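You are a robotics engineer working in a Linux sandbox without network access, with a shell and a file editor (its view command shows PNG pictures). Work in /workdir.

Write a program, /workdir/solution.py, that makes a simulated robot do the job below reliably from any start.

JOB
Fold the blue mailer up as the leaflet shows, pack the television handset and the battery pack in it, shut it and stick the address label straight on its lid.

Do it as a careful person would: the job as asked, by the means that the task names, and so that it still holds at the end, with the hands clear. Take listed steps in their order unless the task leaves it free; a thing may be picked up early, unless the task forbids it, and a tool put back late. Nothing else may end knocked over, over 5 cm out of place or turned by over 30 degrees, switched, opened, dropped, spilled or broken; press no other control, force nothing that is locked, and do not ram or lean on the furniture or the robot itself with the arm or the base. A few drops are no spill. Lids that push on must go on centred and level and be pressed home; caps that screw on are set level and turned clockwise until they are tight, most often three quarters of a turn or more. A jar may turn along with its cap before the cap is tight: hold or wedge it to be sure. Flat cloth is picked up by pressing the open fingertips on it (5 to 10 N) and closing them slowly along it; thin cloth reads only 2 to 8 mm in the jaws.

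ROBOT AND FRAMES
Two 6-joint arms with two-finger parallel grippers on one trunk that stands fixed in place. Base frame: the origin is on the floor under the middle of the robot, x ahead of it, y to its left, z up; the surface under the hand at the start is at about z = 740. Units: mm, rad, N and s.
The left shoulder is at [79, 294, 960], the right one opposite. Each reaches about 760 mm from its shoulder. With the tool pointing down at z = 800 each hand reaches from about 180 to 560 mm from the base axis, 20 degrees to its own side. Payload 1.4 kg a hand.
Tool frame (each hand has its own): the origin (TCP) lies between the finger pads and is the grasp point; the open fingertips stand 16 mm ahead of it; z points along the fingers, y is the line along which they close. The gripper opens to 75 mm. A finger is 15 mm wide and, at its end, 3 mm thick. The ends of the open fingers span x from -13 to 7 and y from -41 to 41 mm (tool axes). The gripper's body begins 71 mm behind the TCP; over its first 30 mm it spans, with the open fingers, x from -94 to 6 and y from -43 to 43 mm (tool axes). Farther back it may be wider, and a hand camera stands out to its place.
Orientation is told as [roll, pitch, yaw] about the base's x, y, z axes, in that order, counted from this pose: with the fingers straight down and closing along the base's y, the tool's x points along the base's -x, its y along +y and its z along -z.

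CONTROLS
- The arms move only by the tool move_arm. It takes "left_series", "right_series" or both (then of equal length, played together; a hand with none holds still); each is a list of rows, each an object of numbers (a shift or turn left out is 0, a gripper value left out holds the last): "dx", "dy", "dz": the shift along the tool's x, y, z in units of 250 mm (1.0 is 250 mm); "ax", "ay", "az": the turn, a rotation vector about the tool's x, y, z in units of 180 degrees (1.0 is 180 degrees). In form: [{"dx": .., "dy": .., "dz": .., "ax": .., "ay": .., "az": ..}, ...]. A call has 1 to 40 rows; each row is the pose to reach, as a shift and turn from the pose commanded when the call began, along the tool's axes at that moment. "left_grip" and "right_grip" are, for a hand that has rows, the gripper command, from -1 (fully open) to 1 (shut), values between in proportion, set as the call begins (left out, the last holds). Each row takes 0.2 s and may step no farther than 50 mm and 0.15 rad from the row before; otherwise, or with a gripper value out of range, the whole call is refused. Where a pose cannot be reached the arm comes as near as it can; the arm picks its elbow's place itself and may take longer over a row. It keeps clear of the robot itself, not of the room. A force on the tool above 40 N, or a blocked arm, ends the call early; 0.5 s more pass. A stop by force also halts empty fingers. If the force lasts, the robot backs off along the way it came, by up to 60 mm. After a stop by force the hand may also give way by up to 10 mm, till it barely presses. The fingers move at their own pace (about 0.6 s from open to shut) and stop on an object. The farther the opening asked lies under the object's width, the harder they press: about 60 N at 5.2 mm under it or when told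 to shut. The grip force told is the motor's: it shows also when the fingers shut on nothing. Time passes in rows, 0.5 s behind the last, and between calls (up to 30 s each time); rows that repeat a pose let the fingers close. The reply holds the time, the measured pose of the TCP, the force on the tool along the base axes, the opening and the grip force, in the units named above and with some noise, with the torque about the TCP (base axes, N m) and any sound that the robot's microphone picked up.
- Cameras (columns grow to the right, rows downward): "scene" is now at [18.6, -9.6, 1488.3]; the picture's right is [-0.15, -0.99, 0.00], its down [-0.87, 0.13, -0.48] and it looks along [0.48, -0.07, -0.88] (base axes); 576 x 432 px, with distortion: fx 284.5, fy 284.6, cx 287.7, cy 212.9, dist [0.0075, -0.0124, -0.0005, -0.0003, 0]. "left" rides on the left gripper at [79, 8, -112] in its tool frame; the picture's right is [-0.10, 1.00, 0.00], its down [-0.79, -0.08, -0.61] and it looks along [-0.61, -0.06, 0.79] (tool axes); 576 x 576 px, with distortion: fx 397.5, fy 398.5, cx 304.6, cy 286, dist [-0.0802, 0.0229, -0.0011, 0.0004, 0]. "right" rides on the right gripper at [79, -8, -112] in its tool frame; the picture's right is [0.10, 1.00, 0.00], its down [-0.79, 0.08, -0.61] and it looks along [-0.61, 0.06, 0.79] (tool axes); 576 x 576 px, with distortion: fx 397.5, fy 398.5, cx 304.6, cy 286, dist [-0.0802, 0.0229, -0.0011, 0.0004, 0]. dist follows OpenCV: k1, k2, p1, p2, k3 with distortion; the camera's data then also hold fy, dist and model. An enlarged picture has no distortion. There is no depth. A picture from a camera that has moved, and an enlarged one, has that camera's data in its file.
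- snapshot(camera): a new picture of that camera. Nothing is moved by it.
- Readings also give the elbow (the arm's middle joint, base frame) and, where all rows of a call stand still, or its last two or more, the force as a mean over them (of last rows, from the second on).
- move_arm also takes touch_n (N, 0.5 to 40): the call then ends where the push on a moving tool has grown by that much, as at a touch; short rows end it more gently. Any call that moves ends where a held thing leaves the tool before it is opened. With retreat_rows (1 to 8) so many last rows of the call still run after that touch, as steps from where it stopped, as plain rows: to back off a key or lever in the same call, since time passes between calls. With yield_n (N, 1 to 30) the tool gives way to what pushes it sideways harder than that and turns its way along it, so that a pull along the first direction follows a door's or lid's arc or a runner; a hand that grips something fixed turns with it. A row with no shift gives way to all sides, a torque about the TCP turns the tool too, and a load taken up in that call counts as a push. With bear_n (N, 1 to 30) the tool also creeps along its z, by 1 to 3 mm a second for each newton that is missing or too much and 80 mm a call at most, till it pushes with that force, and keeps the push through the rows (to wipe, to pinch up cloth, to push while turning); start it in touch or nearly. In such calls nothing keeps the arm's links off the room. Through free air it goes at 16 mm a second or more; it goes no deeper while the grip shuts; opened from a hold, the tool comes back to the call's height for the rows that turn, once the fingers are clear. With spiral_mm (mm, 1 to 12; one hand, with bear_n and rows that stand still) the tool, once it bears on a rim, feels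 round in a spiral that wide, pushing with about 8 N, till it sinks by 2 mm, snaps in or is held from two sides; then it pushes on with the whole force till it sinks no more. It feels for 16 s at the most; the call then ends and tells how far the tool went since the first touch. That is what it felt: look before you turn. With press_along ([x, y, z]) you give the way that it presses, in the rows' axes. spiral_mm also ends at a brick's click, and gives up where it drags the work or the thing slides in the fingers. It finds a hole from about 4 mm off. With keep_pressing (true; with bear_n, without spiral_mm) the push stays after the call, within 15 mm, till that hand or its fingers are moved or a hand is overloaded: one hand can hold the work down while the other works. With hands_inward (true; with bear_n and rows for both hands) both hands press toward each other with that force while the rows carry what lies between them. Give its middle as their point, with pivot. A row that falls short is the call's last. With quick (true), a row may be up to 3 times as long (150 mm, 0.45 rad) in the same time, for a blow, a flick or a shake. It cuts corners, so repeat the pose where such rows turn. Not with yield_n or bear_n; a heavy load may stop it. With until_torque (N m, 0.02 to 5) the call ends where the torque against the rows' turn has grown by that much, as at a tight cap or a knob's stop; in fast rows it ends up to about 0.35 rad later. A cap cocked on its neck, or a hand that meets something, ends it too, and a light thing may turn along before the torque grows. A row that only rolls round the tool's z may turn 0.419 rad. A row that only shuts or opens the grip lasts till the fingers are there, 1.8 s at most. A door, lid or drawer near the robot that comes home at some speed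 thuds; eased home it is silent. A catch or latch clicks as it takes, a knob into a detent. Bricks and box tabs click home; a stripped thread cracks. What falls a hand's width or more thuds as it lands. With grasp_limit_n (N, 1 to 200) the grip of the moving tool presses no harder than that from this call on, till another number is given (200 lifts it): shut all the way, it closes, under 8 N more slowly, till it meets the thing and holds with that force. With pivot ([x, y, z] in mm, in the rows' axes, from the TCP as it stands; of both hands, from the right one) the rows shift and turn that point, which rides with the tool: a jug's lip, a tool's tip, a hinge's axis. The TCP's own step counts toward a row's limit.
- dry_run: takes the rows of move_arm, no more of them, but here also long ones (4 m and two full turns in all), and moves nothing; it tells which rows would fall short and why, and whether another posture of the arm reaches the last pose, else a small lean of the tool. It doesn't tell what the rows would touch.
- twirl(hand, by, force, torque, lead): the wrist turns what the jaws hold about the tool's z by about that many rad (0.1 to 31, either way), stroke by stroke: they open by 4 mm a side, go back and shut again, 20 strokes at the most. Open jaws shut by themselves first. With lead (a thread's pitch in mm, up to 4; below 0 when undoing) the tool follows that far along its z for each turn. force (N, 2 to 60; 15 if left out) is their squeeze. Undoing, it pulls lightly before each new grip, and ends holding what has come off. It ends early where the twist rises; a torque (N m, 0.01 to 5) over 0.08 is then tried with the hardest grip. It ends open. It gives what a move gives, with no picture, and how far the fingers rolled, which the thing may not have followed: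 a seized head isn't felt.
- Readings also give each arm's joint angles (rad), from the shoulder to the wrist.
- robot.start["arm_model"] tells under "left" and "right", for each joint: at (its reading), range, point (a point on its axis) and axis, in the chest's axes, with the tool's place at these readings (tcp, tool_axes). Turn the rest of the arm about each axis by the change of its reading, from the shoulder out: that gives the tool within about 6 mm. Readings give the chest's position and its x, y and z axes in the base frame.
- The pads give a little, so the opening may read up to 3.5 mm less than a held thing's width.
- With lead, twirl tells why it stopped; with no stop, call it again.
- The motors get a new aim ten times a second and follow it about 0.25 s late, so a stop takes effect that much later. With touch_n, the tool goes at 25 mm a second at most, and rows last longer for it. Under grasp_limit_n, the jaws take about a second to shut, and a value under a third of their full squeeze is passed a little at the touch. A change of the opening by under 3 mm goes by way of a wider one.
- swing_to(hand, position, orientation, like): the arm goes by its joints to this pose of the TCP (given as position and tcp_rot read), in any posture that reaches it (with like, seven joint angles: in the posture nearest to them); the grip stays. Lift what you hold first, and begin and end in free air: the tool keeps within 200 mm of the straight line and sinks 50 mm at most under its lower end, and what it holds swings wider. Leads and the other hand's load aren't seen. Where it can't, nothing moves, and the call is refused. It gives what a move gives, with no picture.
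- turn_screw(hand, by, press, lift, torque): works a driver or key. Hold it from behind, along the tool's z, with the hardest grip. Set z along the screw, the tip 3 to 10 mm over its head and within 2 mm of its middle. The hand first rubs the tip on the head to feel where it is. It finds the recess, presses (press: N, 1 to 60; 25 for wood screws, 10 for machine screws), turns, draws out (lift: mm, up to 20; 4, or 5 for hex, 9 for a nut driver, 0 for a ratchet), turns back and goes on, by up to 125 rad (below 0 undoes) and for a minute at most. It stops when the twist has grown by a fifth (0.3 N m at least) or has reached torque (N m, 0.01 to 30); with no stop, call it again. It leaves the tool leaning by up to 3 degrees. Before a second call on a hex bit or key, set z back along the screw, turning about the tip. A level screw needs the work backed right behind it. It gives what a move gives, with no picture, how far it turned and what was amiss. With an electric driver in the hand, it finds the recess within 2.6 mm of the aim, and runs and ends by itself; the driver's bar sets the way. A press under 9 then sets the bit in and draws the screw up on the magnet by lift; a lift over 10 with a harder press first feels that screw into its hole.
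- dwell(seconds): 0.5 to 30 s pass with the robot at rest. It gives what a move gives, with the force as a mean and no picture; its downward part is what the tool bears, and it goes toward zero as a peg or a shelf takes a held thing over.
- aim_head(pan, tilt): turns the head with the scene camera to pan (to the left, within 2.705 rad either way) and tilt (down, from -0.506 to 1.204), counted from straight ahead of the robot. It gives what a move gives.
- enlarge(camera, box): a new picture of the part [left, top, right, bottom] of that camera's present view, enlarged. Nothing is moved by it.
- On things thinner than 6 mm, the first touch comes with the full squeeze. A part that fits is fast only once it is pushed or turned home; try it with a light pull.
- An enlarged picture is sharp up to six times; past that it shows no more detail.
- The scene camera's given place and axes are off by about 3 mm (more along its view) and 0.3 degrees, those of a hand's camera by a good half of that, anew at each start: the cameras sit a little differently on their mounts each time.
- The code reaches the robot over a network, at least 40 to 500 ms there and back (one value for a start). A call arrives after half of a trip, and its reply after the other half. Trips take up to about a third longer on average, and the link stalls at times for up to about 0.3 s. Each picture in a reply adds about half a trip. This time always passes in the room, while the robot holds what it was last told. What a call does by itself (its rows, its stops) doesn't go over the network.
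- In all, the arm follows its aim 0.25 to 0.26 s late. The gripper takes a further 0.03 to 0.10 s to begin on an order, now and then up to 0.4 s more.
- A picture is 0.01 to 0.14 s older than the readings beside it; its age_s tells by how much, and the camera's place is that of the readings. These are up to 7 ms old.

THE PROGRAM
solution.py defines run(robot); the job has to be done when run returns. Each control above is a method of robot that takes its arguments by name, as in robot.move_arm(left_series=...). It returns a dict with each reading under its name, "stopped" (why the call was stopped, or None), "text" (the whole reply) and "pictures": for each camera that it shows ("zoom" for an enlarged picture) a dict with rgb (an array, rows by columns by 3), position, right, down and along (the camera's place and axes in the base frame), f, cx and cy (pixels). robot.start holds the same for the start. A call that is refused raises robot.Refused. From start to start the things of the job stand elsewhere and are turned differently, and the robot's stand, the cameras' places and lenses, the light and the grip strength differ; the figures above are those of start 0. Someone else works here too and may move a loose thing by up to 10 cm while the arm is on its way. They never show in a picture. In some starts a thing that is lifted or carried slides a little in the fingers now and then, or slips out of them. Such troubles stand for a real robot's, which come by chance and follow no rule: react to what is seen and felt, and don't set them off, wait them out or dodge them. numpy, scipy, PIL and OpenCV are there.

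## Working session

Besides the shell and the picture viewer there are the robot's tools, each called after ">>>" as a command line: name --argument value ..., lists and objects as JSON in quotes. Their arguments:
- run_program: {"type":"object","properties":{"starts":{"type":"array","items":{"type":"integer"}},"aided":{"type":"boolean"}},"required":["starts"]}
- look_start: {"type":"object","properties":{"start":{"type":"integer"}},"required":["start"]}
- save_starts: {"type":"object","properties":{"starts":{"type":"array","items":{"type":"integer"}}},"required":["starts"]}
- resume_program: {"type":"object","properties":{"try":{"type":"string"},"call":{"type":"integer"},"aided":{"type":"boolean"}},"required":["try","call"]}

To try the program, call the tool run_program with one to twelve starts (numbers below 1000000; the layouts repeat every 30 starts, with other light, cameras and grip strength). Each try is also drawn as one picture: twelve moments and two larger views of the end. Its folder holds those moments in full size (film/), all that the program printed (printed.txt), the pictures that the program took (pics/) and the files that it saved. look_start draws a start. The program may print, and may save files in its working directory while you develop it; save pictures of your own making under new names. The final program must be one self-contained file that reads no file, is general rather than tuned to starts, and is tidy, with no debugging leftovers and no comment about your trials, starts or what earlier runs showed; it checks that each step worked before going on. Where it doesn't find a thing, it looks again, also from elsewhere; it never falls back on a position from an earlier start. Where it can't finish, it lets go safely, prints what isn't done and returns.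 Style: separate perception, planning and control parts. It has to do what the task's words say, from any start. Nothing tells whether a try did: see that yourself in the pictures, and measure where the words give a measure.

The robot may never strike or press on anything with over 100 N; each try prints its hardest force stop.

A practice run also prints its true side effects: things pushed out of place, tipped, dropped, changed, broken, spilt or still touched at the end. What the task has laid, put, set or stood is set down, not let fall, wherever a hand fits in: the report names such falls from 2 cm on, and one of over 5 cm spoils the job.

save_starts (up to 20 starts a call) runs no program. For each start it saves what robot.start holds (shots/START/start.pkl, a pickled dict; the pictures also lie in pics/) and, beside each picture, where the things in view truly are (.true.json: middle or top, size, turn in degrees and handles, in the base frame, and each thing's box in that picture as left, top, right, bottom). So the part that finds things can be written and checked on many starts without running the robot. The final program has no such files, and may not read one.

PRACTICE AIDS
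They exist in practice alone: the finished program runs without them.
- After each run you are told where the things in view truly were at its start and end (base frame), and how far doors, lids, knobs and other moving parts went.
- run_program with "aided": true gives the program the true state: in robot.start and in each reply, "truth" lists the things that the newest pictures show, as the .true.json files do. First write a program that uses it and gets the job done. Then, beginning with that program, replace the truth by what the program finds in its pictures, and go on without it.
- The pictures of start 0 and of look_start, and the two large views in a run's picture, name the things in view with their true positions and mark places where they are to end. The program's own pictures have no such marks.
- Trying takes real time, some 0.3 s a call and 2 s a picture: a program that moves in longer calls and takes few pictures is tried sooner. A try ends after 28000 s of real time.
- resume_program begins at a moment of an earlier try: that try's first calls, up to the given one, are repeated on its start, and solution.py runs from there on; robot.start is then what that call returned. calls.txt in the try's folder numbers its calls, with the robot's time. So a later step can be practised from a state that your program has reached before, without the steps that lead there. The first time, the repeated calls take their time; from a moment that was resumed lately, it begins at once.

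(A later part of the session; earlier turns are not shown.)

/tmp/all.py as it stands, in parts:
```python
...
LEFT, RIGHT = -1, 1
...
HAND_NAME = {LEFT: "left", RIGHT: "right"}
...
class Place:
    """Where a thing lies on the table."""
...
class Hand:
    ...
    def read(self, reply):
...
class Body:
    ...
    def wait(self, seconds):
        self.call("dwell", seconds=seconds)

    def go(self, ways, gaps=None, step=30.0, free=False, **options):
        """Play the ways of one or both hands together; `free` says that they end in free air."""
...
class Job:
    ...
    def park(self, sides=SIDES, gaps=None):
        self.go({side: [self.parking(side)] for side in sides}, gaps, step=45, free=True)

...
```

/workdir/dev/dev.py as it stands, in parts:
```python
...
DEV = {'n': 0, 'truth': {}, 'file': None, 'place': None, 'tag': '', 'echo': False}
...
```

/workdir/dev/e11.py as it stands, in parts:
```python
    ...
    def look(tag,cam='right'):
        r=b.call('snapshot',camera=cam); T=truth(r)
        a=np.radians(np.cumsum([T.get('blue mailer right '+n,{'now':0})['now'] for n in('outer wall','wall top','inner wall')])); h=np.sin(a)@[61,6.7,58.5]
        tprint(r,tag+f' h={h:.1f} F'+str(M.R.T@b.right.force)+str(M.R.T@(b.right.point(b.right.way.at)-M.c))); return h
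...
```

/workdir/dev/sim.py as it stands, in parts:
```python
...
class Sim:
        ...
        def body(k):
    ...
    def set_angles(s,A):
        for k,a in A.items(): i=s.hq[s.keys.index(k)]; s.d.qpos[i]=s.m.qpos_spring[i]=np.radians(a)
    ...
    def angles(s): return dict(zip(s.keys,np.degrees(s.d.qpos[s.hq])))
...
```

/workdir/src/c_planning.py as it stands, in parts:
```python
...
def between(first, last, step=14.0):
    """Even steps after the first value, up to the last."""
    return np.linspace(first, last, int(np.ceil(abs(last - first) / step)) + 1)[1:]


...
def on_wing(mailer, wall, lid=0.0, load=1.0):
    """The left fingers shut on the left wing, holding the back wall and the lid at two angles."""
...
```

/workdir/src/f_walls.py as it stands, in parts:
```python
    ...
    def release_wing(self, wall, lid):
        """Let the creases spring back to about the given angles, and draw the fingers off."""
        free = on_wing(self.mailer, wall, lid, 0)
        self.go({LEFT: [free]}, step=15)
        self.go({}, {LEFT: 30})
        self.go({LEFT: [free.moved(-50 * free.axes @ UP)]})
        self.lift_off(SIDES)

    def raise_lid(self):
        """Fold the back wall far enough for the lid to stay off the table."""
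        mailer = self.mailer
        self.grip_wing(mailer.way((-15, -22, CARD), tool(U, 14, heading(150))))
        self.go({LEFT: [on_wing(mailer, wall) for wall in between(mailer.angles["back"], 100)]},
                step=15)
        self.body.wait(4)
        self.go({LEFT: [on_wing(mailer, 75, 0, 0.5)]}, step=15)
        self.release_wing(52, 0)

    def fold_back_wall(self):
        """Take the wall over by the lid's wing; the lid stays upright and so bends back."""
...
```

>>> resume_program --try "032_start15" --call 56 --aided true

```text
start 15: the program ran to its end; ended at 115 s after 4 calls; force stops 0; side effects: order is still touched; order left dust is still touched; picture: runs/036_start15/film.png
truly, at the start (base frame, mm): blue mailer middle [424.0, -19.0, 741.0], turned -68.0 degrees; television handset middle [454.0, 353.0, 749.0], turned 38.0 degrees; blue mailer inside top [428.0, -17.0, 743.0], turned -68.0 degrees; battery pack middle [337.0, 358.0, 748.0], turned -22.0 degrees; address label middle [425.0, -375.0, 815.0], turned -100.0 degrees; blue mailer left inner wall middle [349.0, 163.0, 741.0], turned to 0.0 degrees (shut 90.0, open 0.0); blue mailer left wall top middle [362.0, 132.0, 741.0], turned to 0.0 degrees (shut 90.0, open 0.0); blue mailer left outer wall middle [375.0, 101.0, 741.0], turned to -0.0 degrees (shut 90.0, open 0.0); blue mailer left back ear middle [455.0, 123.0, 741.0], turned to 0.0 degrees (shut 90.0, open 0.0); blue mailer left front ear middle [302.0, 59.0, 741.0], turned to -0.0 degrees (shut 90.0, open 0.0); blue mailer front wall middle [346.0, -51.0, 741.0], turned to 0.0 degrees (shut 90.0, open 0.0); blue mailer left lid wing middle [537.0, 147.0, 741.0], turned to 0.0 degrees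 (shut 90.0, open 0.0); blue mailer right front ear middle [392.0, -160.0, 741.0], turned to -0.0 degrees (shut 90.0, open 0.0); blue mailer back wall middle [502.0, 14.0, 741.0], turned to -0.0 degrees (shut 90.0, open 0.0); blue mailer right outer wall middle [473.0, -138.0, 741.0], turned to -0.0 degrees (shut 90.0, open 0.0); blue mailer right wall top middle [486.0, -169.0, 741.0], turned to 0.0 degrees (shut 90.0, open 0.0)
truly, at the end (base frame, mm): blue mailer middle [301.0, 6.0, 741.0], turned -89.0 degrees; television handset middle [454.0, 353.0, 749.0], turned 38.0 degrees; blue mailer inside top [305.0, 7.0, 743.0], turned -89.0 degrees; battery pack middle [337.0, 358.0, 748.0], turned -22.0 degrees; address label middle [425.0, -375.0, 815.0], turned -100.0 degrees; blue mailer left lid wing middle [466.0, 113.0, 758.0], turned to 46.5 degrees (shut 90.0, open 0.0); blue mailer front wall middle [217.0, 4.0, 742.0], turned to 0.2 degrees (shut 90.0, open 0.0); blue mailer left back ear middle [381.0, 127.0, 742.0], turned to 0.2 degrees (shut 90.0, open 0.0); blue mailer back wall middle [386.0, 8.0, 741.0], turned to -0.0 degrees (shut 90.0, open 0.0); blue mailer lid middle [469.0, 10.0, 742.0], turned to 0.3 degrees (shut 90.0, open 0.0); blue mailer left outer wall middle [298.0, 135.0, 742.0], turned to 0.1 degrees (shut 90.0, open 0.0); blue mailer left front ear middle [215.0, 123.0, 742.0], turned to 0.2 degrees (shut 90.0, open 0.0); blue mailer tuck flap middle [548.0, 12.0, 742.0], turned to 0.1 degrees (shut 90.0, open 0.0); blue mailer right front ear middle [221.0, -114.0, 742.0], turned to 0.1 degrees (shut 90.0, open 0.0); blue mailer right outer wall middle [304.0, -122.0, 742.0], turned to 0.1 degrees (shut 90.0, open 0.0); blue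 mailer left wall top middle [297.0, 169.0, 742.0], turned to 0.5 degrees (shut 90.0, open 0.0)
truly, parts that move: blue mailer left inner wall turns from 90 (shut) to 0 (open) degrees: 0 at the start, 0 to 0 on the way, -0 at the end; blue mailer left wall top turns from 90 (shut) to 0 (open) degrees: 0 at the start, 0 to 0.5 on the way, 0.5 at the end; blue mailer left outer wall turns from 90 (shut) to 0 (open) degrees: -0 at the start, -0 to 0.1 on the way, 0.1 at the end; blue mailer left back ear turns from 90 (shut) to 0 (open) degrees: 0 at the start, 0 to 0.2 on the way, 0.2 at the end; blue mailer left front ear turns from 90 (shut) to 0 (open) degrees: -0 at the start, -0 to 0.2 on the way, 0.2 at the end; blue mailer front wall turns from 90 (shut) to 0 (open) degrees: 0 at the start, 0 to 0.2 on the way, 0.2 at the end; blue mailer left lid wing turns from 90 (shut) to 0 (open) degrees: 0 at the start, 0 to 46.5 on the way, 46.5 at the end; blue mailer right front ear turns from 90 (shut) to 0 (open) degrees: -0 at the start, -0 to 0.1 on the way, 0.1 at the end
EXC Setback('the left hand does not reach [345. 121. 801.]')
```

```bash
cd /workdir && python3 - <<'E'
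p='src/f_walls.py'; s=open(p).read()
s=s.replace('''        self.go({LEFT: [on_wing(mailer, wall) for wall in between(mailer.angles["back"], 100)]},
                step=15)
        self.body.wait(4)''','''        self.go({LEFT: [on_wing(mailer, wall, min(80 - wall, 0))
                        for wall in between(mailer.angles["back"], 96)]}, step=15)
        self.body.wait(5)''').replace('self.release_wing(52, 0)','self.release_wing(49, -2)')
open(p,'w').write(s)
E
cat >> dev/h.py <<'E'
class Kin(Sim):
    """no physics: the arms stand where they are told, less the push"""
    def run(s,T,path):
        for h in s.arms:
            if path and h in path: s.qc[h]=path[h][-1]
            s.d.qpos[s.jq[h]]=s.qc[h] if not hasattr(s,'job') else s.goal.get(h,s.qc[h])
        mujoco.mj_kinematics(s.m,s.d)
def kin(place,angles,items=()):
    sim=Kin(place,items); j=Job(sim); sim.job=j; sim.goal={}; rows0=j.body._rows
    def rows(ways):
        r=rows0(ways)
        for s in r: sim.goal[HAND_NAME[s]]=r[s][-1].goal
        return r
    j.body._rows=rows; j.park(gaps={1:0,-1:0}); sim.set_angles(angles); j.look(); return sim,j
E
cat > /tmp/k.py <<'E'
exec(open('/workdir/dev/h.py').read())
DEV['quiet']=('',)
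for P in (Place(301,7,-88),Place(298,60,-93),Place(310,100,-87)):
    print(P); sim,j=kin(P,{('wing',LEFT):22}); j.raise_lid()
    print('back'); sim,j=kin(Place(405,P.y,P.yaw),{'back':49,'lid':-2,('wing',LEFT):22}); j.fold_back_wall()
E
python3 /tmp/k.py 2>&1 | tail -20 | cut -c1-200
```

```text
Place(x=301, y=7, yaw=-88)
Traceback (most recent call last):
  File "/tmp/k.py", line 4, in <module>
    print(P); sim,j=kin(P,{('wing',LEFT):22}); j.raise_lid()
                    ~~~^^^^^^^^^^^^^^^^^^^^^^
  File "<string>", line 36, in kin
  File "/workdir/dev/aided.py", line 4, in aided_look
    else: shot(self)
          ~~~~^^^^^^
  File "/workdir/dev/aided.py", line 7, in shot
    p=j.mailer.place; n0=DEV['n']; j.eyes.scene(p.world([(u,v,w) for u in(-140,140) for v in(60,200) for w in(40,170)])); j.eyes.scene(p.world([(u,v,w) for u in(-240,240) for v in(-120,230) for w in(0
      ^^^^^^^^^^^^^^
AttributeError: 'NoneType' object has no attribute 'place'
```

```bash
cd /workdir && ls src dev runs | head -100 && wc -l src/*.py dev/*.py && cat src/a_geometry.py
```

```text
dev:
a1.py
a2.py
a3.py
a4.py
a5.py
aided.py
blank.py
build.py
cal.pkl
clear.py
ctl.py
dev.py
e1.py
e10.py
e11.py
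e12.py
e2.py
e3.py
e4.py
e5.py
e6.py
e7.py
e8.py
e9.py
fit_hull.py
fit_hull2.py
h.py
kin.py
lg.sh
lib.py
r1.py
r2.py
r3.py
sheet.py
sim.py
util.py

runs:
002_start0
003_start0
004_start7
005_start7
006_start2
007_start2
008_start2
008_start7
009_start7
010_start7
011_start7
012_start7
013_start7
014_start7
015_start7
016_start7
017_start7
018_start7
019_start7
020_start7
021_start0
021_start1
021_start11
021_start16
021_start17
021_start18
021_start4
021_start5
021_start8
021_start9
022_start9
023_start15
024_start15
025_start15
026_start15
027_start15
028_start15
029_start15
030_start15
031_start15
032_start15
033_start15
034_start15
035_start15
036_start15

src:
a_geometry.py
b_perception.py
b_things.py
c_planning.py
d_control.py
e_job.py
f_walls.py
   199 src/a_geometry.py
   263 src/b_perception.py
   137 src/b_things.py
   231 src/c_planning.py
   222 src/d_control.py
   116 src/e_job.py
   154 src/f_walls.py
    12 dev/a1.py
    39 dev/a2.py
    29 dev/a3.py
    20 dev/a4.py
    13 dev/a5.py
    15 dev/aided.py
    25 dev/blank.py
     8 dev/build.py
    56 dev/clear.py
    92 dev/ctl.py
   110 dev/dev.py
    19 dev/e1.py
    44 dev/e10.py
    32 dev/e11.py
    23 dev/e12.py
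    17 dev/e2.py
    20 dev/e3.py
    26 dev/e4.py
    27 dev/e5.py
    25 dev/e6.py
    24 dev/e7.py
    22 dev/e8.py
    23 dev/e9.py
    23 dev/fit_hull.py
    50 dev/fit_hull2.py
    36 dev/h.py
    25 dev/kin.py
    88 dev/lib.py
    11 dev/r1.py
    16 dev/r2.py
    42 dev/r3.py
    15 dev/sheet.py
   167 dev/sim.py
    19 dev/util.py
  2535 total
"""Fold the blue mailer, pack the handset and the battery pack, shut it and label it.

Lengths are in mm, forces in N and angles in degrees unless a name says otherwise.
The mailer's frame has u along its long side (to the right when the lid points away
from the robot), v toward the lid and w up from the table.
"""
import re
from collections import namedtuple
from copy import copy
from dataclasses import dataclass, field, replace

import cv2
import numpy as np
from scipy import ndimage, sparse
from scipy.optimize import least_squares
from scipy.sparse.csgraph import dijkstra
from scipy.spatial.transform import Rotation


class Setback(Exception):
    """A step did not work; it may be tried again."""


# ======================================================================================
# Geometry: frames, the mailer's panels and the arms
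# ======================================================================================

TABLE = 740.0
CARD = 2.2
LEFT, RIGHT = -1, 1
SIDES = (RIGHT, LEFT)
HAND_NAME = {LEFT: "left", RIGHT: "right"}
U, V, UP = np.eye(3)
TOOL_DOWN = np.diag([-1.0, 1.0, -1.0])


def vec(*values):
    return np.array(values, float)


def unit(v):
    return v / np.linalg.norm(v, axis=-1, keepdims=True)


def rotation(rotvec):
    """Rotation matrix of a rotation vector in rad."""
    angle = np.sqrt(np.dot(rotvec, rotvec))
    if angle < 1e-12:
        return np.eye(3)
    x, y, z = np.asarray(rotvec) / angle
    cross = np.array([[0, -z, y], [z, 0, -x], [-y, x, 0]])
    return np.eye(3) + np.sin(angle) * cross + (1 - np.cos(angle)) * cross @ cross


def rotvec(matrix):
    return Rotation.from_matrix(matrix).as_rotvec()


def turn(axis, degrees):
    return rotation(np.radians(degrees) * axis)


def cos(degrees):
    return np.cos(np.radians(degrees))


def sin(degrees):
    return np.sin(np.radians(degrees))


def wrap(degrees, period=360.0):
    return (degrees + period / 2) % period - period / 2


@dataclass
class Place:
    """Where a thing lies on the table."""
    x: float
    y: float
    yaw: float

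    @property
    def axes(self):
        return turn(UP, self.yaw)

    @property
    def origin(self):
        return vec(self.x, self.y, TABLE)

    def world(self, points):
        return np.asarray(points, float) @ self.axes.T + self.origin

    def local(self, points):
        return (points - self.origin) @ self.axes

    def distance(self, other):
        return np.hypot(self.x - other.x, self.y - other.y)


Panel = namedtuple("Panel", "parent hinge axis outline")


def _panels():
    """The blank's panels, parents first, with their outlines as it lies flat."""
    panels = {}

    def add(name, parent, hinge, axis, outline):
        flat = np.array([(u, v, CARD / 2) for u, v in outline], float)
        if np.cross(flat, np.roll(flat, -1, 0))[:, 2].sum() < 0:
            flat = flat[::-1]
        panels[name] = Panel(parent, vec(*hinge, CARD / 2), axis, flat)

    def across(half):
        return half + [(-u, v) for u, v in half[::-1]]

    def along(side, half):
        return [(side * u, v) for u, v in half + [(u, -v) for u, v in half[::-1]]]

    add("base", None, (0, 0), U, across([(98.3, -54), (98.3, 54)]))
    add("front", "base", (0, -54), -U, across([(95, -54), (95, -114.5), (10.3, -114.5)]))
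    add("back", "base", (0, 54), U, across([(95, 54), (95, 115.2)]))
    add("lid", "back", (0, 115.2), U, across([(87, 115.2), (87, 220)]))
    corner = [(62 + 20 * cos(a), 253.3 + 20 * sin(a)) for a in (0, 30, 60, 90)]
    add("flap", "lid", (0, 220), U, across([(82, 220)] + corner))
    ear = [(95, 56.8), (141.5, 56.8), (144.2, 59.5), (144.2, 97), (119.5, 110.5), (95, 112.3)]
    wing = [(87, 117.3), (97, 119.5), (107, 124.5), (117, 133), (126, 143.5), (133, 153.5),
            (138.5, 163), (138.5, 194), (87, 211.5)]
    for s in SIDES:
        add(("front ear", s), "front", (95 * s, 0), -s * V, [(s * u, -v) for u, v in ear])
        add(("back ear", s), "back", (95 * s, 0), -s * V, [(s * u, v) for u, v in ear])
        add(("wing", s), "lid", (87 * s, 0), -s * V, [(s * u, v) for u, v in wing])
        add(("outer", s), "base", (98.3 * s, 0), -s * V, along(s, [(98.3, 55), (159.3, 55)]))
        add(("top", s), ("outer", s), (159.3 * s, 0), -s * V, along(s, [(159.3, 52), (166, 51.6)]))
        add(("inner", s), ("top", s), (166 * s, 0), -s * V, along(s, [(166, 51.6), (224.5, 48.3)]))
    return panels


PANELS = _panels()


def panel_frames(angles):
    """For each panel the rotation and shift that take its flat points to the folded ones."""
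    frames = {"base": (np.eye(3), np.zeros(3))}
    for name, panel in PANELS.items():
        if panel.parent is not None:
            axes, shift = frames[panel.parent]
            fold = turn(panel.axis, angles.get(name, 0.0))
            frames[name] = axes @ fold, shift + axes @ (panel.hinge - fold @ panel.hinge)
    return frames


def folded(angles, name, point):
    """Where a point (u, v, w) of the flat blank, on the given panel, is after folding."""
    axes, shift = panel_frames(angles)[name]
    return axes @ np.asarray(point, float) + shift


class Arm:
    """Kinematics of one arm's six moving joints (rad), from the robot's own model."""
    MOVING = [0, 1, 3, 4, 5, 6]

    def __init__(self, model, chest):
        self.home = np.array(model["at"])[self.MOVING]
        self.low, self.high = np.array(model["range"])[self.MOVING].T
        self.points = np.array(model["point"])[self.MOVING] + chest
        self.axes = unit(np.array(model["axis"])[self.MOVING])
        self.tcp = np.array(model["tcp"]) + chest
        self.tool = Rotation.from_matrix(np.array(model["tool_axes"]).T).as_matrix()

    def chain(self, q):
        """The TCP, the tool's axes, and a point on each joint's axis with that axis."""
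        total, shift, points, axes = np.eye(3), np.zeros(3), [], []
        for point, axis, angle in zip(self.points, self.axes, q - self.home):
            points.append(total @ point + shift)
            axes.append(total @ axis)
            step = rotation(axis * angle)
            shift = shift + total @ (point - step @ point)
            total = total @ step
        return total @ self.tcp + shift, total @ self.tool, np.array(points), np.array(axes)

    def pose(self, q):
        return self.chain(q)[:2]

    def jacobian(self, q, at):
        tcp, tool, points, axes = self.chain(q)
        return np.vstack([np.cross(axes, tcp + tool @ at - points).T, axes.T])

    def solve(self, tcp, tool, q):
        """The joint angles near q that reach a pose, and what is left of the error."""
        weights = vec(1, 1, 1, 200, 200, 200)
        for _ in range(40):
            now, now_tool, points, axes = self.chain(q)
            error = np.r_[tcp - now, rotvec(tool @ now_tool.T)] * weights
            if np.abs(error).max() < 0.03:
                break
            jacobian = np.vstack([np.cross(axes, now - points).T, axes.T]) * weights[:, None]
            step = np.linalg.solve(jacobian.T @ jacobian + 25 * np.eye(6), jacobian.T @ error)
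            q = np.clip(q + step * min(1, 0.5 / np.abs(step).max()), self.low, self.high)
        return q, np.abs(error).max()
```

```bash
cd /workdir && cat src/c_planning.py
```

```text
# ======================================================================================
# Planning: where the fingers go to fold, pack and label
# ======================================================================================

TIP = vec(1, 0, 16)         # the end of the shut fingers in the tool's frame
OPEN = 75.0
CREASE = 2.3                # spring of a crease: N mm per rad and mm of its length
FRONT_EDGE = vec(29, -114.5)
WALL_STOP = 139.0           # how far a wall folds before its ears meet the card


@dataclass
class Way:
    """A pose of the tool, told by where its point `at` is, and the push it exerts there."""
    point: np.ndarray
    axes: np.ndarray
    force: np.ndarray = field(default_factory=lambda: np.zeros(3))
    at: np.ndarray = field(default_factory=TIP.copy)
    rows: int = 1

    @property
    def tcp(self):
        return self.point - self.axes @ self.at

    def moved(self, shift=0.0, force=(0, 0, 0), rows=1):
        return Way(self.point + shift, self.axes, vec(*force), self.at, rows)

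    def toward(self, other, share):
        point = self.tcp + self.axes @ other.at
        return Way(point + (other.point - point) * share,
                   self.axes @ rotation(rotvec(self.axes.T @ other.axes) * share),
                   self.force + (other.force - self.force) * share, other.at)


def tool(camera, lean=0.0, toward=None):
    """Tool axes with the camera on the given side and the fingers leaning `toward`."""
    camera = unit(camera)
    axes = np.column_stack([camera, np.cross(-UP, camera), -UP])
    return turn(unit(np.cross(-UP, camera if toward is None else toward)), lean) @ axes


def leading(axes, direction):
    """The point of the shut fingers' end that is foremost in a direction."""
    x, y, _ = direction @ axes
    return TIP + vec(7 * np.tanh(6 * x), 3 * np.tanh(6 * y), 0)


def crease_length(name):
    panel = PANELS[name]
    on_hinge = np.abs((panel.outline - panel.hinge) @ np.cross(panel.axis, UP)) < 0.5
    return np.ptp(panel.outline[on_hinge] @ panel.axis)


def crease_moment(name, angle, rest):
    """What a crease pushes back with (N mm); beyond 12 degrees it partly yields."""
    rest = max(rest, 0.55 * (angle - 12))
    return CREASE * crease_length(name) * np.radians(max(angle - rest, 0))


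@dataclass
class Mailer:
    place: Place
    angles: dict

    def way(self, point, axes, force=(0, 0, 0), at=TIP, rows=1):
        """A way given in the mailer's frame."""
        frame = self.place.axes
        return Way(self.place.world(point), frame @ axes, frame @ vec(*force), vec(*at), rows)

    def bent(self, changes):
        return Mailer(self.place, {**self.angles, **changes})

    def push(self, name, point, angle, axes, load=1.0, clear=0.0, at=None):
        """The fingers on the outside of a panel (`clear` mm off it), folding it to an angle."""
        panel = PANELS[name]
        frame, shift = panel_frames({**self.angles, name: angle})[name]
        flat = vec(*point, -clear)
        lever = abs((flat - panel.hinge) @ np.cross(panel.axis, UP))
        force = load * crease_moment(name, angle, self.angles[name]) / lever
        normal = frame @ UP
        return self.way(frame @ flat + shift, axes, normal * force,
                        leading(axes, normal) if at is None else at)

    def push_edge(self, name, edge, angle, axes, thrust, overlap=0.0, gap=0.0, load=1.0):
        """A finger's back on a panel's free edge, thrusting it toward its crease as it rises.

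        The finger reaches `overlap` mm past the edge; once the panel leans away from the finger,
        it is the tip that pushes, on the panel's face.
        """
        frame = panel_frames({**self.angles, name: angle})[name][0]
        flat_inward = np.cross(PANELS[name].axis, UP)
        inward, normal = frame @ flat_inward, frame @ UP
        ahead = np.sign(flat_inward @ axes[:, 1])
        tip = leading(axes, flat_inward) + vec(0, ahead * gap / 2, 0)
        shaft = unit(vec(0, ahead * 0.19, -1))
        if normal @ axes @ shaft < 0:
            return self.push(name, edge + flat_inward[:2] * overlap, angle, axes, load, at=tip)
        way = self.push(name, edge, angle, axes, load, at=tip + shaft * overlap)
        return way.moved(force=way.force + self.place.axes @ inward * thrust * min(normal @ axes @ shaft * 2, 1))


def heading(degrees):
    return vec(cos(degrees), sin(degrees), 0)


def between(first, last, step=14.0):
    """Even steps after the first value, up to the last."""
    return np.linspace(first, last, int(np.ceil(abs(last - first) / step)) + 1)[1:]


def holding(mailer, side, u=35.0):
    """A hand that holds the base down, leaning in from its own side."""
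    return mailer.way((u * side, 0, CARD), tool(side * U, 33, -side * U))


def on_wing(mailer, wall, lid=0.0, load=1.0):
    """The left fingers shut on the left wing, holding the back wall and the lid at two angles."""
    wing = np.interp(wall, (0, 70), (48, 20))
    frame, shift = panel_frames({"back": wall, "lid": lid, ("wing", LEFT): wing})["wing", LEFT]
    axes = frame @ turn(UP, -10) @ tool(-V, 90, U)
    tip = frame @ vec(-109, 176, CARD / 2) + shift
    moment = crease_moment("back", wall, mailer.angles["back"]) + 1
    force = (moment + crease_moment("lid", -lid, -mailer.angles["lid"])) / 61
    line = folded({"back": wall}, "back", (tip[0], 54 + moment / force, CARD / 2))
    return mailer.way(line, axes, force * load * turn(U, wall) @ UP, TIP + (line - tip) @ axes)


def behind_front_wall(mailer, angle, load=1.0):
    """The left fingers behind the front wall, leaning over as it folds and dragging it down."""
    share = np.interp(angle, (10, 110), (0, 1))
    axes = turn(U, 42 * share - 3) @ turn(V, -2 - 5 * share) @ tool(heading(145 + 26 * share))
    way = mailer.push_edge("front", FRONT_EDGE, angle, axes, 6 * load, 15, load=load)
    return way.moved(force=way.force - UP * load * np.interp(angle, (55, 85, 139), (0, 3, 2)))


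def behind_ear(mailer, wall, side, angle, load=1.0, clear=0.0):
    """Shut fingers on the outside of an ear; they drag it down so that its wall does not tip."""
    back = 1 if wall == "back" else -1
    forward = np.interp(angle, (0, 90), (20, 10)) if wall == "back" else 0
    axes = turn(U, forward) @ tool(heading(-90 + 100 * side), 42 if wall == "front" else 34, -side * U)
    way = mailer.push((wall + " ear", side), (side * 130, back * 85), angle, axes, load, clear)
    drag = np.interp(angle, (90, 140), (0, 2.3)) * load * vec(-0.8 * side, -0.6 * back, -1)
    return way.moved(force=way.force + mailer.place.axes @ drag)


ROLL = ((6, 27), (25, 27), (50, 27), (72, 31), (88, 36), (92, 46), (92, 56), (92, 66), (92, 76))


def rolling(mailer, side, outer, inner, gap):
    """The leading one of the open fingers on the inner wall, as a side wall is rolled over."""
    state = mailer.bent({("outer", side): outer, ("top", side): inner})
    return state.push_edge(("inner", side), vec(side * 224.5, -5), inner, tool(-V, 4, V), 2, 17, gap)


def route(start, goal, hindrance, low, cell):
    """Places through which the flat blank slides to a goal over the least hindrance."""
    radius, yaws = int(310 / cell), goal.yaw + np.arange(0, 360, 10.0)
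    padded = np.pad(hindrance.astype(np.float32), radius)
    x, y = (low[i] + cell * np.arange(hindrance.shape[i]) for i in range(2))
    rows, columns = (x > 245) & (x < 485), (y > -205) & (y < 155)
    toll = 1 + np.array([cv2.matchTemplate(padded, cv2.dilate(
        blank_mask(yaw, cell, radius), np.ones((3, 3))).astype(np.float32), cv2.TM_CCORR
    )[rows][:, columns] for yaw in yaws]).clip(0)
    nodes = np.stack(np.meshgrid(yaws, x[rows], y[columns], indexing="ij"), -1).reshape(-1, 3)
    index = np.arange(toll.size).reshape(toll.shape)
    graph = sparse.csr_matrix((toll.size, toll.size))
    for step in list(np.ndindex(3, 3, 3))[:13]:
        step = np.array(step) - 1
        a, b = (grid[:, 1:-1, 1:-1].ravel() for grid in (index, np.roll(index, step, (0, 1, 2))))
        cost = np.linalg.norm(step * (2.5, 1, 1)) * (toll.ravel()[a] + toll.ravel()[b])
        graph += sparse.csr_matrix((cost, (a, b)), graph.shape)
    inner = index[:, 1:-1, 1:-1].ravel()
    first, last = (inner[(np.abs(wrap(nodes[inner, 0] - p.yaw))
                          + np.abs(nodes[inner, 1:] - (p.x, p.y)).sum(1)).argmin()]
                   for p in (start, goal))
    toward, path = dijkstra(graph, False, last, True)[1], [first]
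    while path[-1] != last:
        path.append(toward[path[-1]])
    places = [start] + [Place(*nodes[i, [1, 2, 0]]) for i in path[2:-1:2]] + [goal]
    turns = np.unwrap([place.yaw for place in places], period=360)
    return [replace(place, yaw=yaw) for place, yaw in zip(places, turns)]


def dragging(side, spot):
    """The axes of a hand that presses on a spot: it leans away from the other and from afar."""
    far = np.interp(spot[0], (270, 450), (-0.3, 1))
    return tool(-side * V, 16 + 8 * max(far, 0), unit(side * V + far * U))


def drag_points(path):
    """Two points of the blank that stay side by side and within reach along a path."""
    middle = Place(max(p.x for p in path), path[0].y, (path[0].yaw + path[-1].yaw) / 2)
    nearer = np.clip(middle.x - 420, 0, 35)
    inside = cv2.erode(blank_mask(0, 1.0, 300), np.ones((27, 27)))
    points = {}
    for side in SIDES:
        trials = [middle.axes.T @ vec(-nearer, -y * side, CARD) for y in range(135, 60, -5)]
        points[side] = next((p for p in trials if inside[int(p[0]) + 300, int(p[1]) + 300]),
                            trials[-1])
    return points


def viewing(point, target):
    """A way at a point from which the hand's camera has the target in view."""
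    away = (point - target) * (1, 1, 0) - vec(90, 0, 0)
    pitch = np.degrees(np.arctan2(np.linalg.norm(away), point[2] - target[2] + 128))
    return Way(point, tool(away, np.clip(pitch - 38, 0, 25), -unit(away)))


def first_stations(place):
    """Pairs of poses from which both hands see the blank, wherever it lies."""
    return [{side: viewing(vec(x, -y * side, TABLE + height), place.world(V * 60))
             for side in SIDES} for x, y, height in ((390, 230, 130), (300, 130, 120), (250, 240, 190))]


def working_stations(mailer):
    """Pairs of poses like those of the folding, from which the hands see the blank."""
    def poses(side):
        out = side * U
        return [mailer.way((150 * side, 0, 110), tool(out - 0.2 * V, 10, -out)),
                mailer.way((130 * side, -20, 120), tool(-0.8 * out - 0.6 * V, 35)),
                mailer.way((100 * side, -60, 110), tool(-V, 40, -out)),
                mailer.way((110 * side, -90, 120), tool(0.5 * out - V, 20, V - 0.5 * out))]
    return [dict(zip(SIDES, pair)) for pair in zip(*map(poses, SIDES))]


def watching(mailer, side):
    """A pose beside the mailer from which the hand's camera sees all of it."""
    return mailer.way((230 * side, -40, 130), tool(-V, 50, -side * U))
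```

```bash
cd /workdir && cat src/d_control.py src/e_job.py
```

```text
# ======================================================================================
# Control: the two hands
# ======================================================================================

STIFFNESS = vec(80, 80, 80, 10, 10, 10) * 1000      # of the joints, N mm / rad
FRICTION = vec(350, 1050, 950, 70, 70, 70)          # of the joints, N mm

TRUNK = vec(153, 851)                               # front and top of the trunk's plate
HULL = np.array([(87, 0, -122, 32), (0, 0, 0, 26), (0, 0, -40, 45), (-44, 0, -110, 50),
                 (-44, 0, -166, 50)] + [(x, y, -80, 29) for x in (-81, -5) for y in (-50, 50)])

Row = namedtuple("Row", "tcp axes goal drift way")


def apart(a, b):
    """Distance and angle (rad) between two poses."""
    return np.linalg.norm(a.tcp - b.tcp), np.linalg.norm(rotvec(a.axes.T @ b.axes))


def blend(a, b, share):
    """A row part of the way from one row to the next."""
    twist = rotvec(a.axes.T @ b.axes)
    return b._replace(tcp=a.tcp + (b.tcp - a.tcp) * share, axes=a.axes @ rotation(twist * share))


def trunk_gap(tcp, axes):
    """The room between the trunk and balls that enclose the hand."""
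    out = (tcp + HULL[:, :3] @ axes.T)[:, ::2] - TRUNK
    return (np.linalg.norm(out.clip(0), axis=1) + out.max(1).clip(None, 0) - HULL[:, 3]).min()


class Hand:
    """One arm: what it reads, how far off that reading is, and what it was last told."""

    def __init__(self, side, start):
        self.side, self.name = side, HAND_NAME[side]
        self.arm = Arm(start["arm_model"][self.name], vec(*start["chest position"]))
        self.offset = np.zeros(6)
        self.sag = np.zeros(6)
        self.astray = False
        self.read(start)
        self.resync()

    def read(self, reply):
        self.read_tcp = vec(*reply[self.name + "_position"])
        self.read_axes = (Rotation.from_euler("xyz", reply[self.name + "_tcp_rot"]).as_matrix()
                          @ TOOL_DOWN)
        joints = vec(*reply[self.name + "_joint angles"])[Arm.MOVING]
        self.joints = self.arm.solve(self.read_tcp, self.read_axes, joints)[0]
        self.force = vec(*reply[self.name + "_wrist_force"])
        self.gap = reply[self.name + "_finger_gap"]

    def pose(self):
        return self.arm.pose(self.joints + self.offset)

    def point(self, at=TIP):
        tcp, axes = self.pose()
        return tcp + axes @ at

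    @property
    def way(self):
        return self.told.way

    def resync(self):
        """After a stop the arm's aim is where it stands."""
        way = Way(self.point(), self.pose()[1])
        self.told = Row(self.read_tcp, self.read_axes, self.joints, np.zeros(6), way)

    def fall_short(self, rows, short):
        """A call ended between two rows: the arm's aim is known only roughly."""
        share = np.clip(1 - short / max(apart(*rows)[0], 0.1), 0, 1)
        self.told, self.astray = blend(*rows, share), True

    def recalibrate(self, offset):
        self.offset = offset
        tcp, axes = self.arm.pose(self.told.goal + offset)
        self.told = self.told._replace(way=Way(tcp + axes @ TIP, axes))

    def learn_sag(self):
        self.sag = np.clip(self.sag + 0.6 * (self.told.goal - self.joints), -0.03, 0.03)

    def plan(self, ways):
        """Commands that make the soft joints follow the ways and push as they say."""
        goal, drift, rows = self.told.goal, self.told.drift, []
        low, high = self.arm.low + 0.02, self.arm.high - 0.02
        for way in ways:
            true, error = self.arm.solve(way.tcp, way.axes, goal + self.offset)
            if error > 6:
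                raise Setback(f"the {self.name} hand does not reach {way.point.round()}")
            drift = np.clip(drift + (true - self.offset - goal) / 0.004, -1, 1)
            goal = true - self.offset
            torque = self.arm.jacobian(true, way.at)[:3].T @ way.force + FRICTION * drift
            command = goal + self.sag + torque / STIFFNESS
            rows.append(Row(*self.arm.pose(np.clip(command, low, high)), goal, drift, way))
        return rows

    def series(self, rows):
        tcp, axes = self.told.tcp, self.told.axes
        steps = [np.r_[axes.T @ (row.tcp - tcp) / 250, rotvec(axes.T @ row.axes) / np.pi]
                 for row in rows]
        return [dict(zip(("dx", "dy", "dz", "ax", "ay", "az"), step.tolist())) for step in steps]


class Body:
    """Moves both hands along ways given in the base frame."""

    def __init__(self, robot):
        self.robot = robot
        self.hands = {side: Hand(side, robot.start) for side in SIDES}
        self.sounds = ""

    def call(self, name, **arguments):
        reply = getattr(self.robot, name)(**arguments)
        if "left_position" in reply:
            for hand in self.hands.values():
                hand.read(reply)
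            self.sounds += reply["text"]
        trace(self, name, reply)  # DEV
        return reply

    def wait(self, seconds):
        self.call("dwell", seconds=seconds)

    def go(self, ways, gaps=None, step=30.0, free=False, **options):
        """Play the ways of one or both hands together; `free` says that they end in free air."""
        gaps = gaps or {}
        ways = {**{side: [self.hands[side].way] for side in gaps}, **ways}
        rows = self._rows(self._interpolated(ways, step))
        check_rows(self, rows)  # DEV
        grips = {HAND_NAME[side] + "_grip": 1 - 2 * gap / OPEN for side, gap in gaps.items()}
        for first in range(0, len(next(iter(rows.values()))), 40):
            part = {side: rows[side][first:first + 40] for side in rows}
            series = {HAND_NAME[s] + "_series": self.hands[s].series(part[s]) for s in part}
            before = {side: self.hands[side].told for side in part}
            reply = self.call("move_arm", **series, **grips, **options)
            for side in part:
                self.hands[side].told = part[side][-1]
            if reply["stopped"]:
                for hand in self.hands.values():
                    hand.resync()
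                raise Setback(f"the move was stopped: {reply['stopped']}")
            short = re.search(r"out of reach.*?\(row (\d+):.*?short by ([\d.]+) mm", reply["text"])
            if short:
                index = int(short[1]) - 1
                for side in part:
                    self.hands[side].fall_short(([before[side]] + part[side])[index:index + 2],
                                                float(short[2]))
                if first + index < len(rows[side]) - 3:
                    raise Setback("a hand could not follow its way")
        if free:
            for side in rows:
                self.settle(self.hands[side])

    def settle(self, hand):
        """In free air: restore the arm's aim if a row fell short, else learn how it sags."""
        if hand.astray:
            angles = Rotation.from_matrix(hand.told.axes @ TOOL_DOWN).as_euler("xyz")
            try:
                self.call("swing_to", hand=hand.name, position=hand.told.tcp.tolist(),
                          orientation=angles.tolist(), like=np.insert(hand.joints, 2, 0).tolist())
            except self.robot.Refused as refusal:
                raise Setback(f"the {hand.name} hand does not reach its place") from refusal
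            hand.astray = False
        else:
            hand.learn_sag()

    def _interpolated(self, ways, step):
        legs = max(map(len, ways.values()))
        tracks = {side: [self.hands[side].way] + track + track[-1:] * (legs - len(track))
                  for side, track in ways.items()}
        fine = {side: [] for side in ways}
        for leg in range(legs):
            pairs = {side: track[leg:leg + 2] for side, track in tracks.items()}
            count = 1
            for a, b in pairs.values():
                shift, angle = apart(a, b)
                count = max(count, b.rows if b is not a else 1, shift / step, angle / 0.12,
                            np.linalg.norm(a.force - b.force) / 5)
            count = int(np.ceil(count))
            for side, (a, b) in pairs.items():
                fine[side] += [a.toward(b, (i + 1) / count) for i in range(count)]
        return fine

    def _rows(self, ways):
        plans = {side: self.hands[side].plan(track) for side, track in ways.items()}
        rows = {side: [self.hands[side].told] for side in plans}
        for targets in zip(*plans.values()):
            strides = [apart(rows[side][-1], row) for side, row in zip(plans, targets)]
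            count = int(np.ceil(max(max(shift / 48, angle / 0.145, 1) for shift, angle in strides)))
            for side, row in zip(plans, targets):
                last = rows[side][-1]
                rows[side] += [blend(last, row, (i + 1) / count) for i in range(count)]
        return {side: track[1:] + track[-1:] for side, track in rows.items()}


class Eyes:
    """Takes pictures, with the cameras' poses corrected."""

    def __init__(self, body):
        self.body = body
        pictures = body.robot.start["pictures"]
        self.calibration = Calibration(body.hands, pictures)
        self.overview = Picture(pictures["scene"])

    def scene(self, points=None):
        """The head's view, enlarged to the given points."""
        if points is None:
            data = self.body.call("snapshot", camera="scene")["pictures"]["scene"]
            self.overview = Picture(data)
        else:
            pixels, size = self.overview.project(points), self.overview.size
            low = np.clip(pixels.min(0) - 10, 0, size - 40)
            high = np.clip(pixels.max(0) + 10, low + 40, size)
            box = np.r_[low, high].round().astype(int).tolist()
            data = self.body.call("enlarge", camera="scene", box=box)["pictures"]["zoom"]
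        return self.calibration.picture(Calibration.SCENE, data)

    def hand(self, side):
        name = HAND_NAME[side]
        return self.calibration.picture(side, self.body.call("snapshot", camera=name)["pictures"][name])


# ======================================================================================
# The job
# ======================================================================================

class Job:
    def __init__(self, robot):
        self.body = Body(robot)
        self.hands = self.body.hands
        self.go = self.body.go
        self.eyes = Eyes(self.body)
        self.mailer = None

    # ---- moves that all steps share ----

    @staticmethod
    def parking(side):
        return Way(vec(250, -330 * side, 985), TOOL_DOWN)

    def park(self, sides=SIDES, gaps=None):
        self.go({side: [self.parking(side)] for side in sides}, gaps, step=45, free=True)

    def overhead(self, side, way, height=110.0):
        """A way above another one, drawn in toward the shoulder to stay within reach."""
        rise = max(TABLE + height - way.point[2], 0)
        inward = unit((self.parking(side).point - way.point) * (1, 1, 0))
        return way.moved(UP * rise + inward * max(rise - 60, 0) * 0.6)

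    def reach(self, ways, gaps=None):
        """Bring hands from above to ways that lie in free air."""
        tracks = {side: [self.overhead(side, way), self.overhead(side, way, 75), way]
                  for side, way in ways.items()}
        self.go(tracks, gaps, step=45, free=True)

    def bear(self, ways, force):
        """Set the fingers down softly from just above their ways and press."""
        self.go({side: [way.moved(UP * 3, rows=2), way.moved(force=-UP * 2, rows=4),
                        way.moved(force=-UP * 5, rows=2), way.moved(force=-UP * force)]
                 for side, way in ways.items()})

    def lift_off(self, sides, height=50.0):
        """Take the load off the fingers where they stand, and raise them."""
        tracks = {}
        for side in sides:
            way = self.hands[side].way
            way = replace(way, point=self.hands[side].point(way.at))
            tracks[side] = [way.moved(force=UP * way.force[2] / 2), way.moved(UP * 4, rows=2),
                            way.moved(UP * height)]
        self.go(tracks)

    def hold(self, side, way, force=18.0, against=0.0):
        """Press the card down with one hand, braced against the other's push."""
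        self.bear({side: way}, force)
        self.go({side: [way.moved(force=-UP * force - against)]})

    def crease(self, side):
        """Hold a fold, easing the push as the crease gives."""
        way = self.hands[side].way
        self.go({side: [way.moved(force=0.84 * way.force, rows=30)]})
        self.body.wait(6)

    def pry(self, side, name, edge, axes, thrust, angle, gap=0.0):
        """Press on the edge of a panel that lies flat, raise it by friction and let it go."""
        mailer = self.mailer
        inward = mailer.place.axes @ np.cross(PANELS[name].axis, UP)

        def way(degrees, rows=1):
            on_edge = mailer.push_edge(name, edge, degrees, axes, thrust, gap=gap)
            return replace(on_edge, rows=rows)

        rest = max(mailer.angles[name], 0)
        start = way(rest).moved(-UP * min(folded({name: rest}, name, (*edge, 0))[2], 6), way(rest).force)
        outside = start.moved(inward * -9)
        self.reach({side: outside.moved(UP * 14)})
        self.bear({side: outside}, 4)
        self.go({side: [start.moved(force=start.force + 3 * (inward - UP), rows=6)]})
        self.go({side: [way(rest, 4), way(rest + 7, 5)] + [way(a) for a in between(rest + 7, angle, 7)]})
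        self.go({side: [way(angle).moved(-6 * (inward + UP)), way(0).moved(-14 * inward + 14 * UP)]})

    def take_edge(self, side, way):
        """Come from outside and below the edge to a way that pushes on it."""
        ahead = unit(way.force * (1, 1, 0))
        self.go({side: [way.moved(ahead * -14)]}, free=True)
        self.go({side: [way.moved(force=ahead * np.linalg.norm(way.force), rows=4), replace(way, rows=2)]})

    # ---- finding the blank and calibrating the hands ----

    def find_blank(self):
        """The flat blank's place and the picture that shows it."""
        coarse = match_blank(self.eyes.scene())
        if coarse is None:
            raise Setback("the flat blank is not in view")
        picture = self.eyes.scene(coarse.world(RIM_POINTS))
        place = fit_blank(picture, coarse)
        if place is None:
            raise Setback("the blank's outline does not fit")
        self.mailer = Mailer(place, dict.fromkeys(PANELS, 0.0))
        DEV["place"] = place  # DEV
        return picture

    def calibrate(self, stations):
        pictures, place = [], self.mailer.place
        for ways in stations:
            self.go({side: [way] for side, way in ways.items()}, step=45, free=True)
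            pictures += [(side, self.eyes.hand(side)) for side in ways]
        self.park()
        pictures.append((Calibration.SCENE, self.eyes.scene(place.world(RIM_POINTS))))
        after = fit_blank(pictures[-1][1], place)
        if after is None or after.distance(place) > 3 or abs(after.yaw - place.yaw) > 1:
            raise Setback("the blank was moved during the calibration")
        calibration = self.eyes.calibration
        counts = calibration.learn(after, pictures)
        self.mailer.place = Place(*calibration.places[-1])
        if min(counts[side] for side in SIDES) < 2:
            raise Setback("a hand's camera did not see enough of the blank")
```

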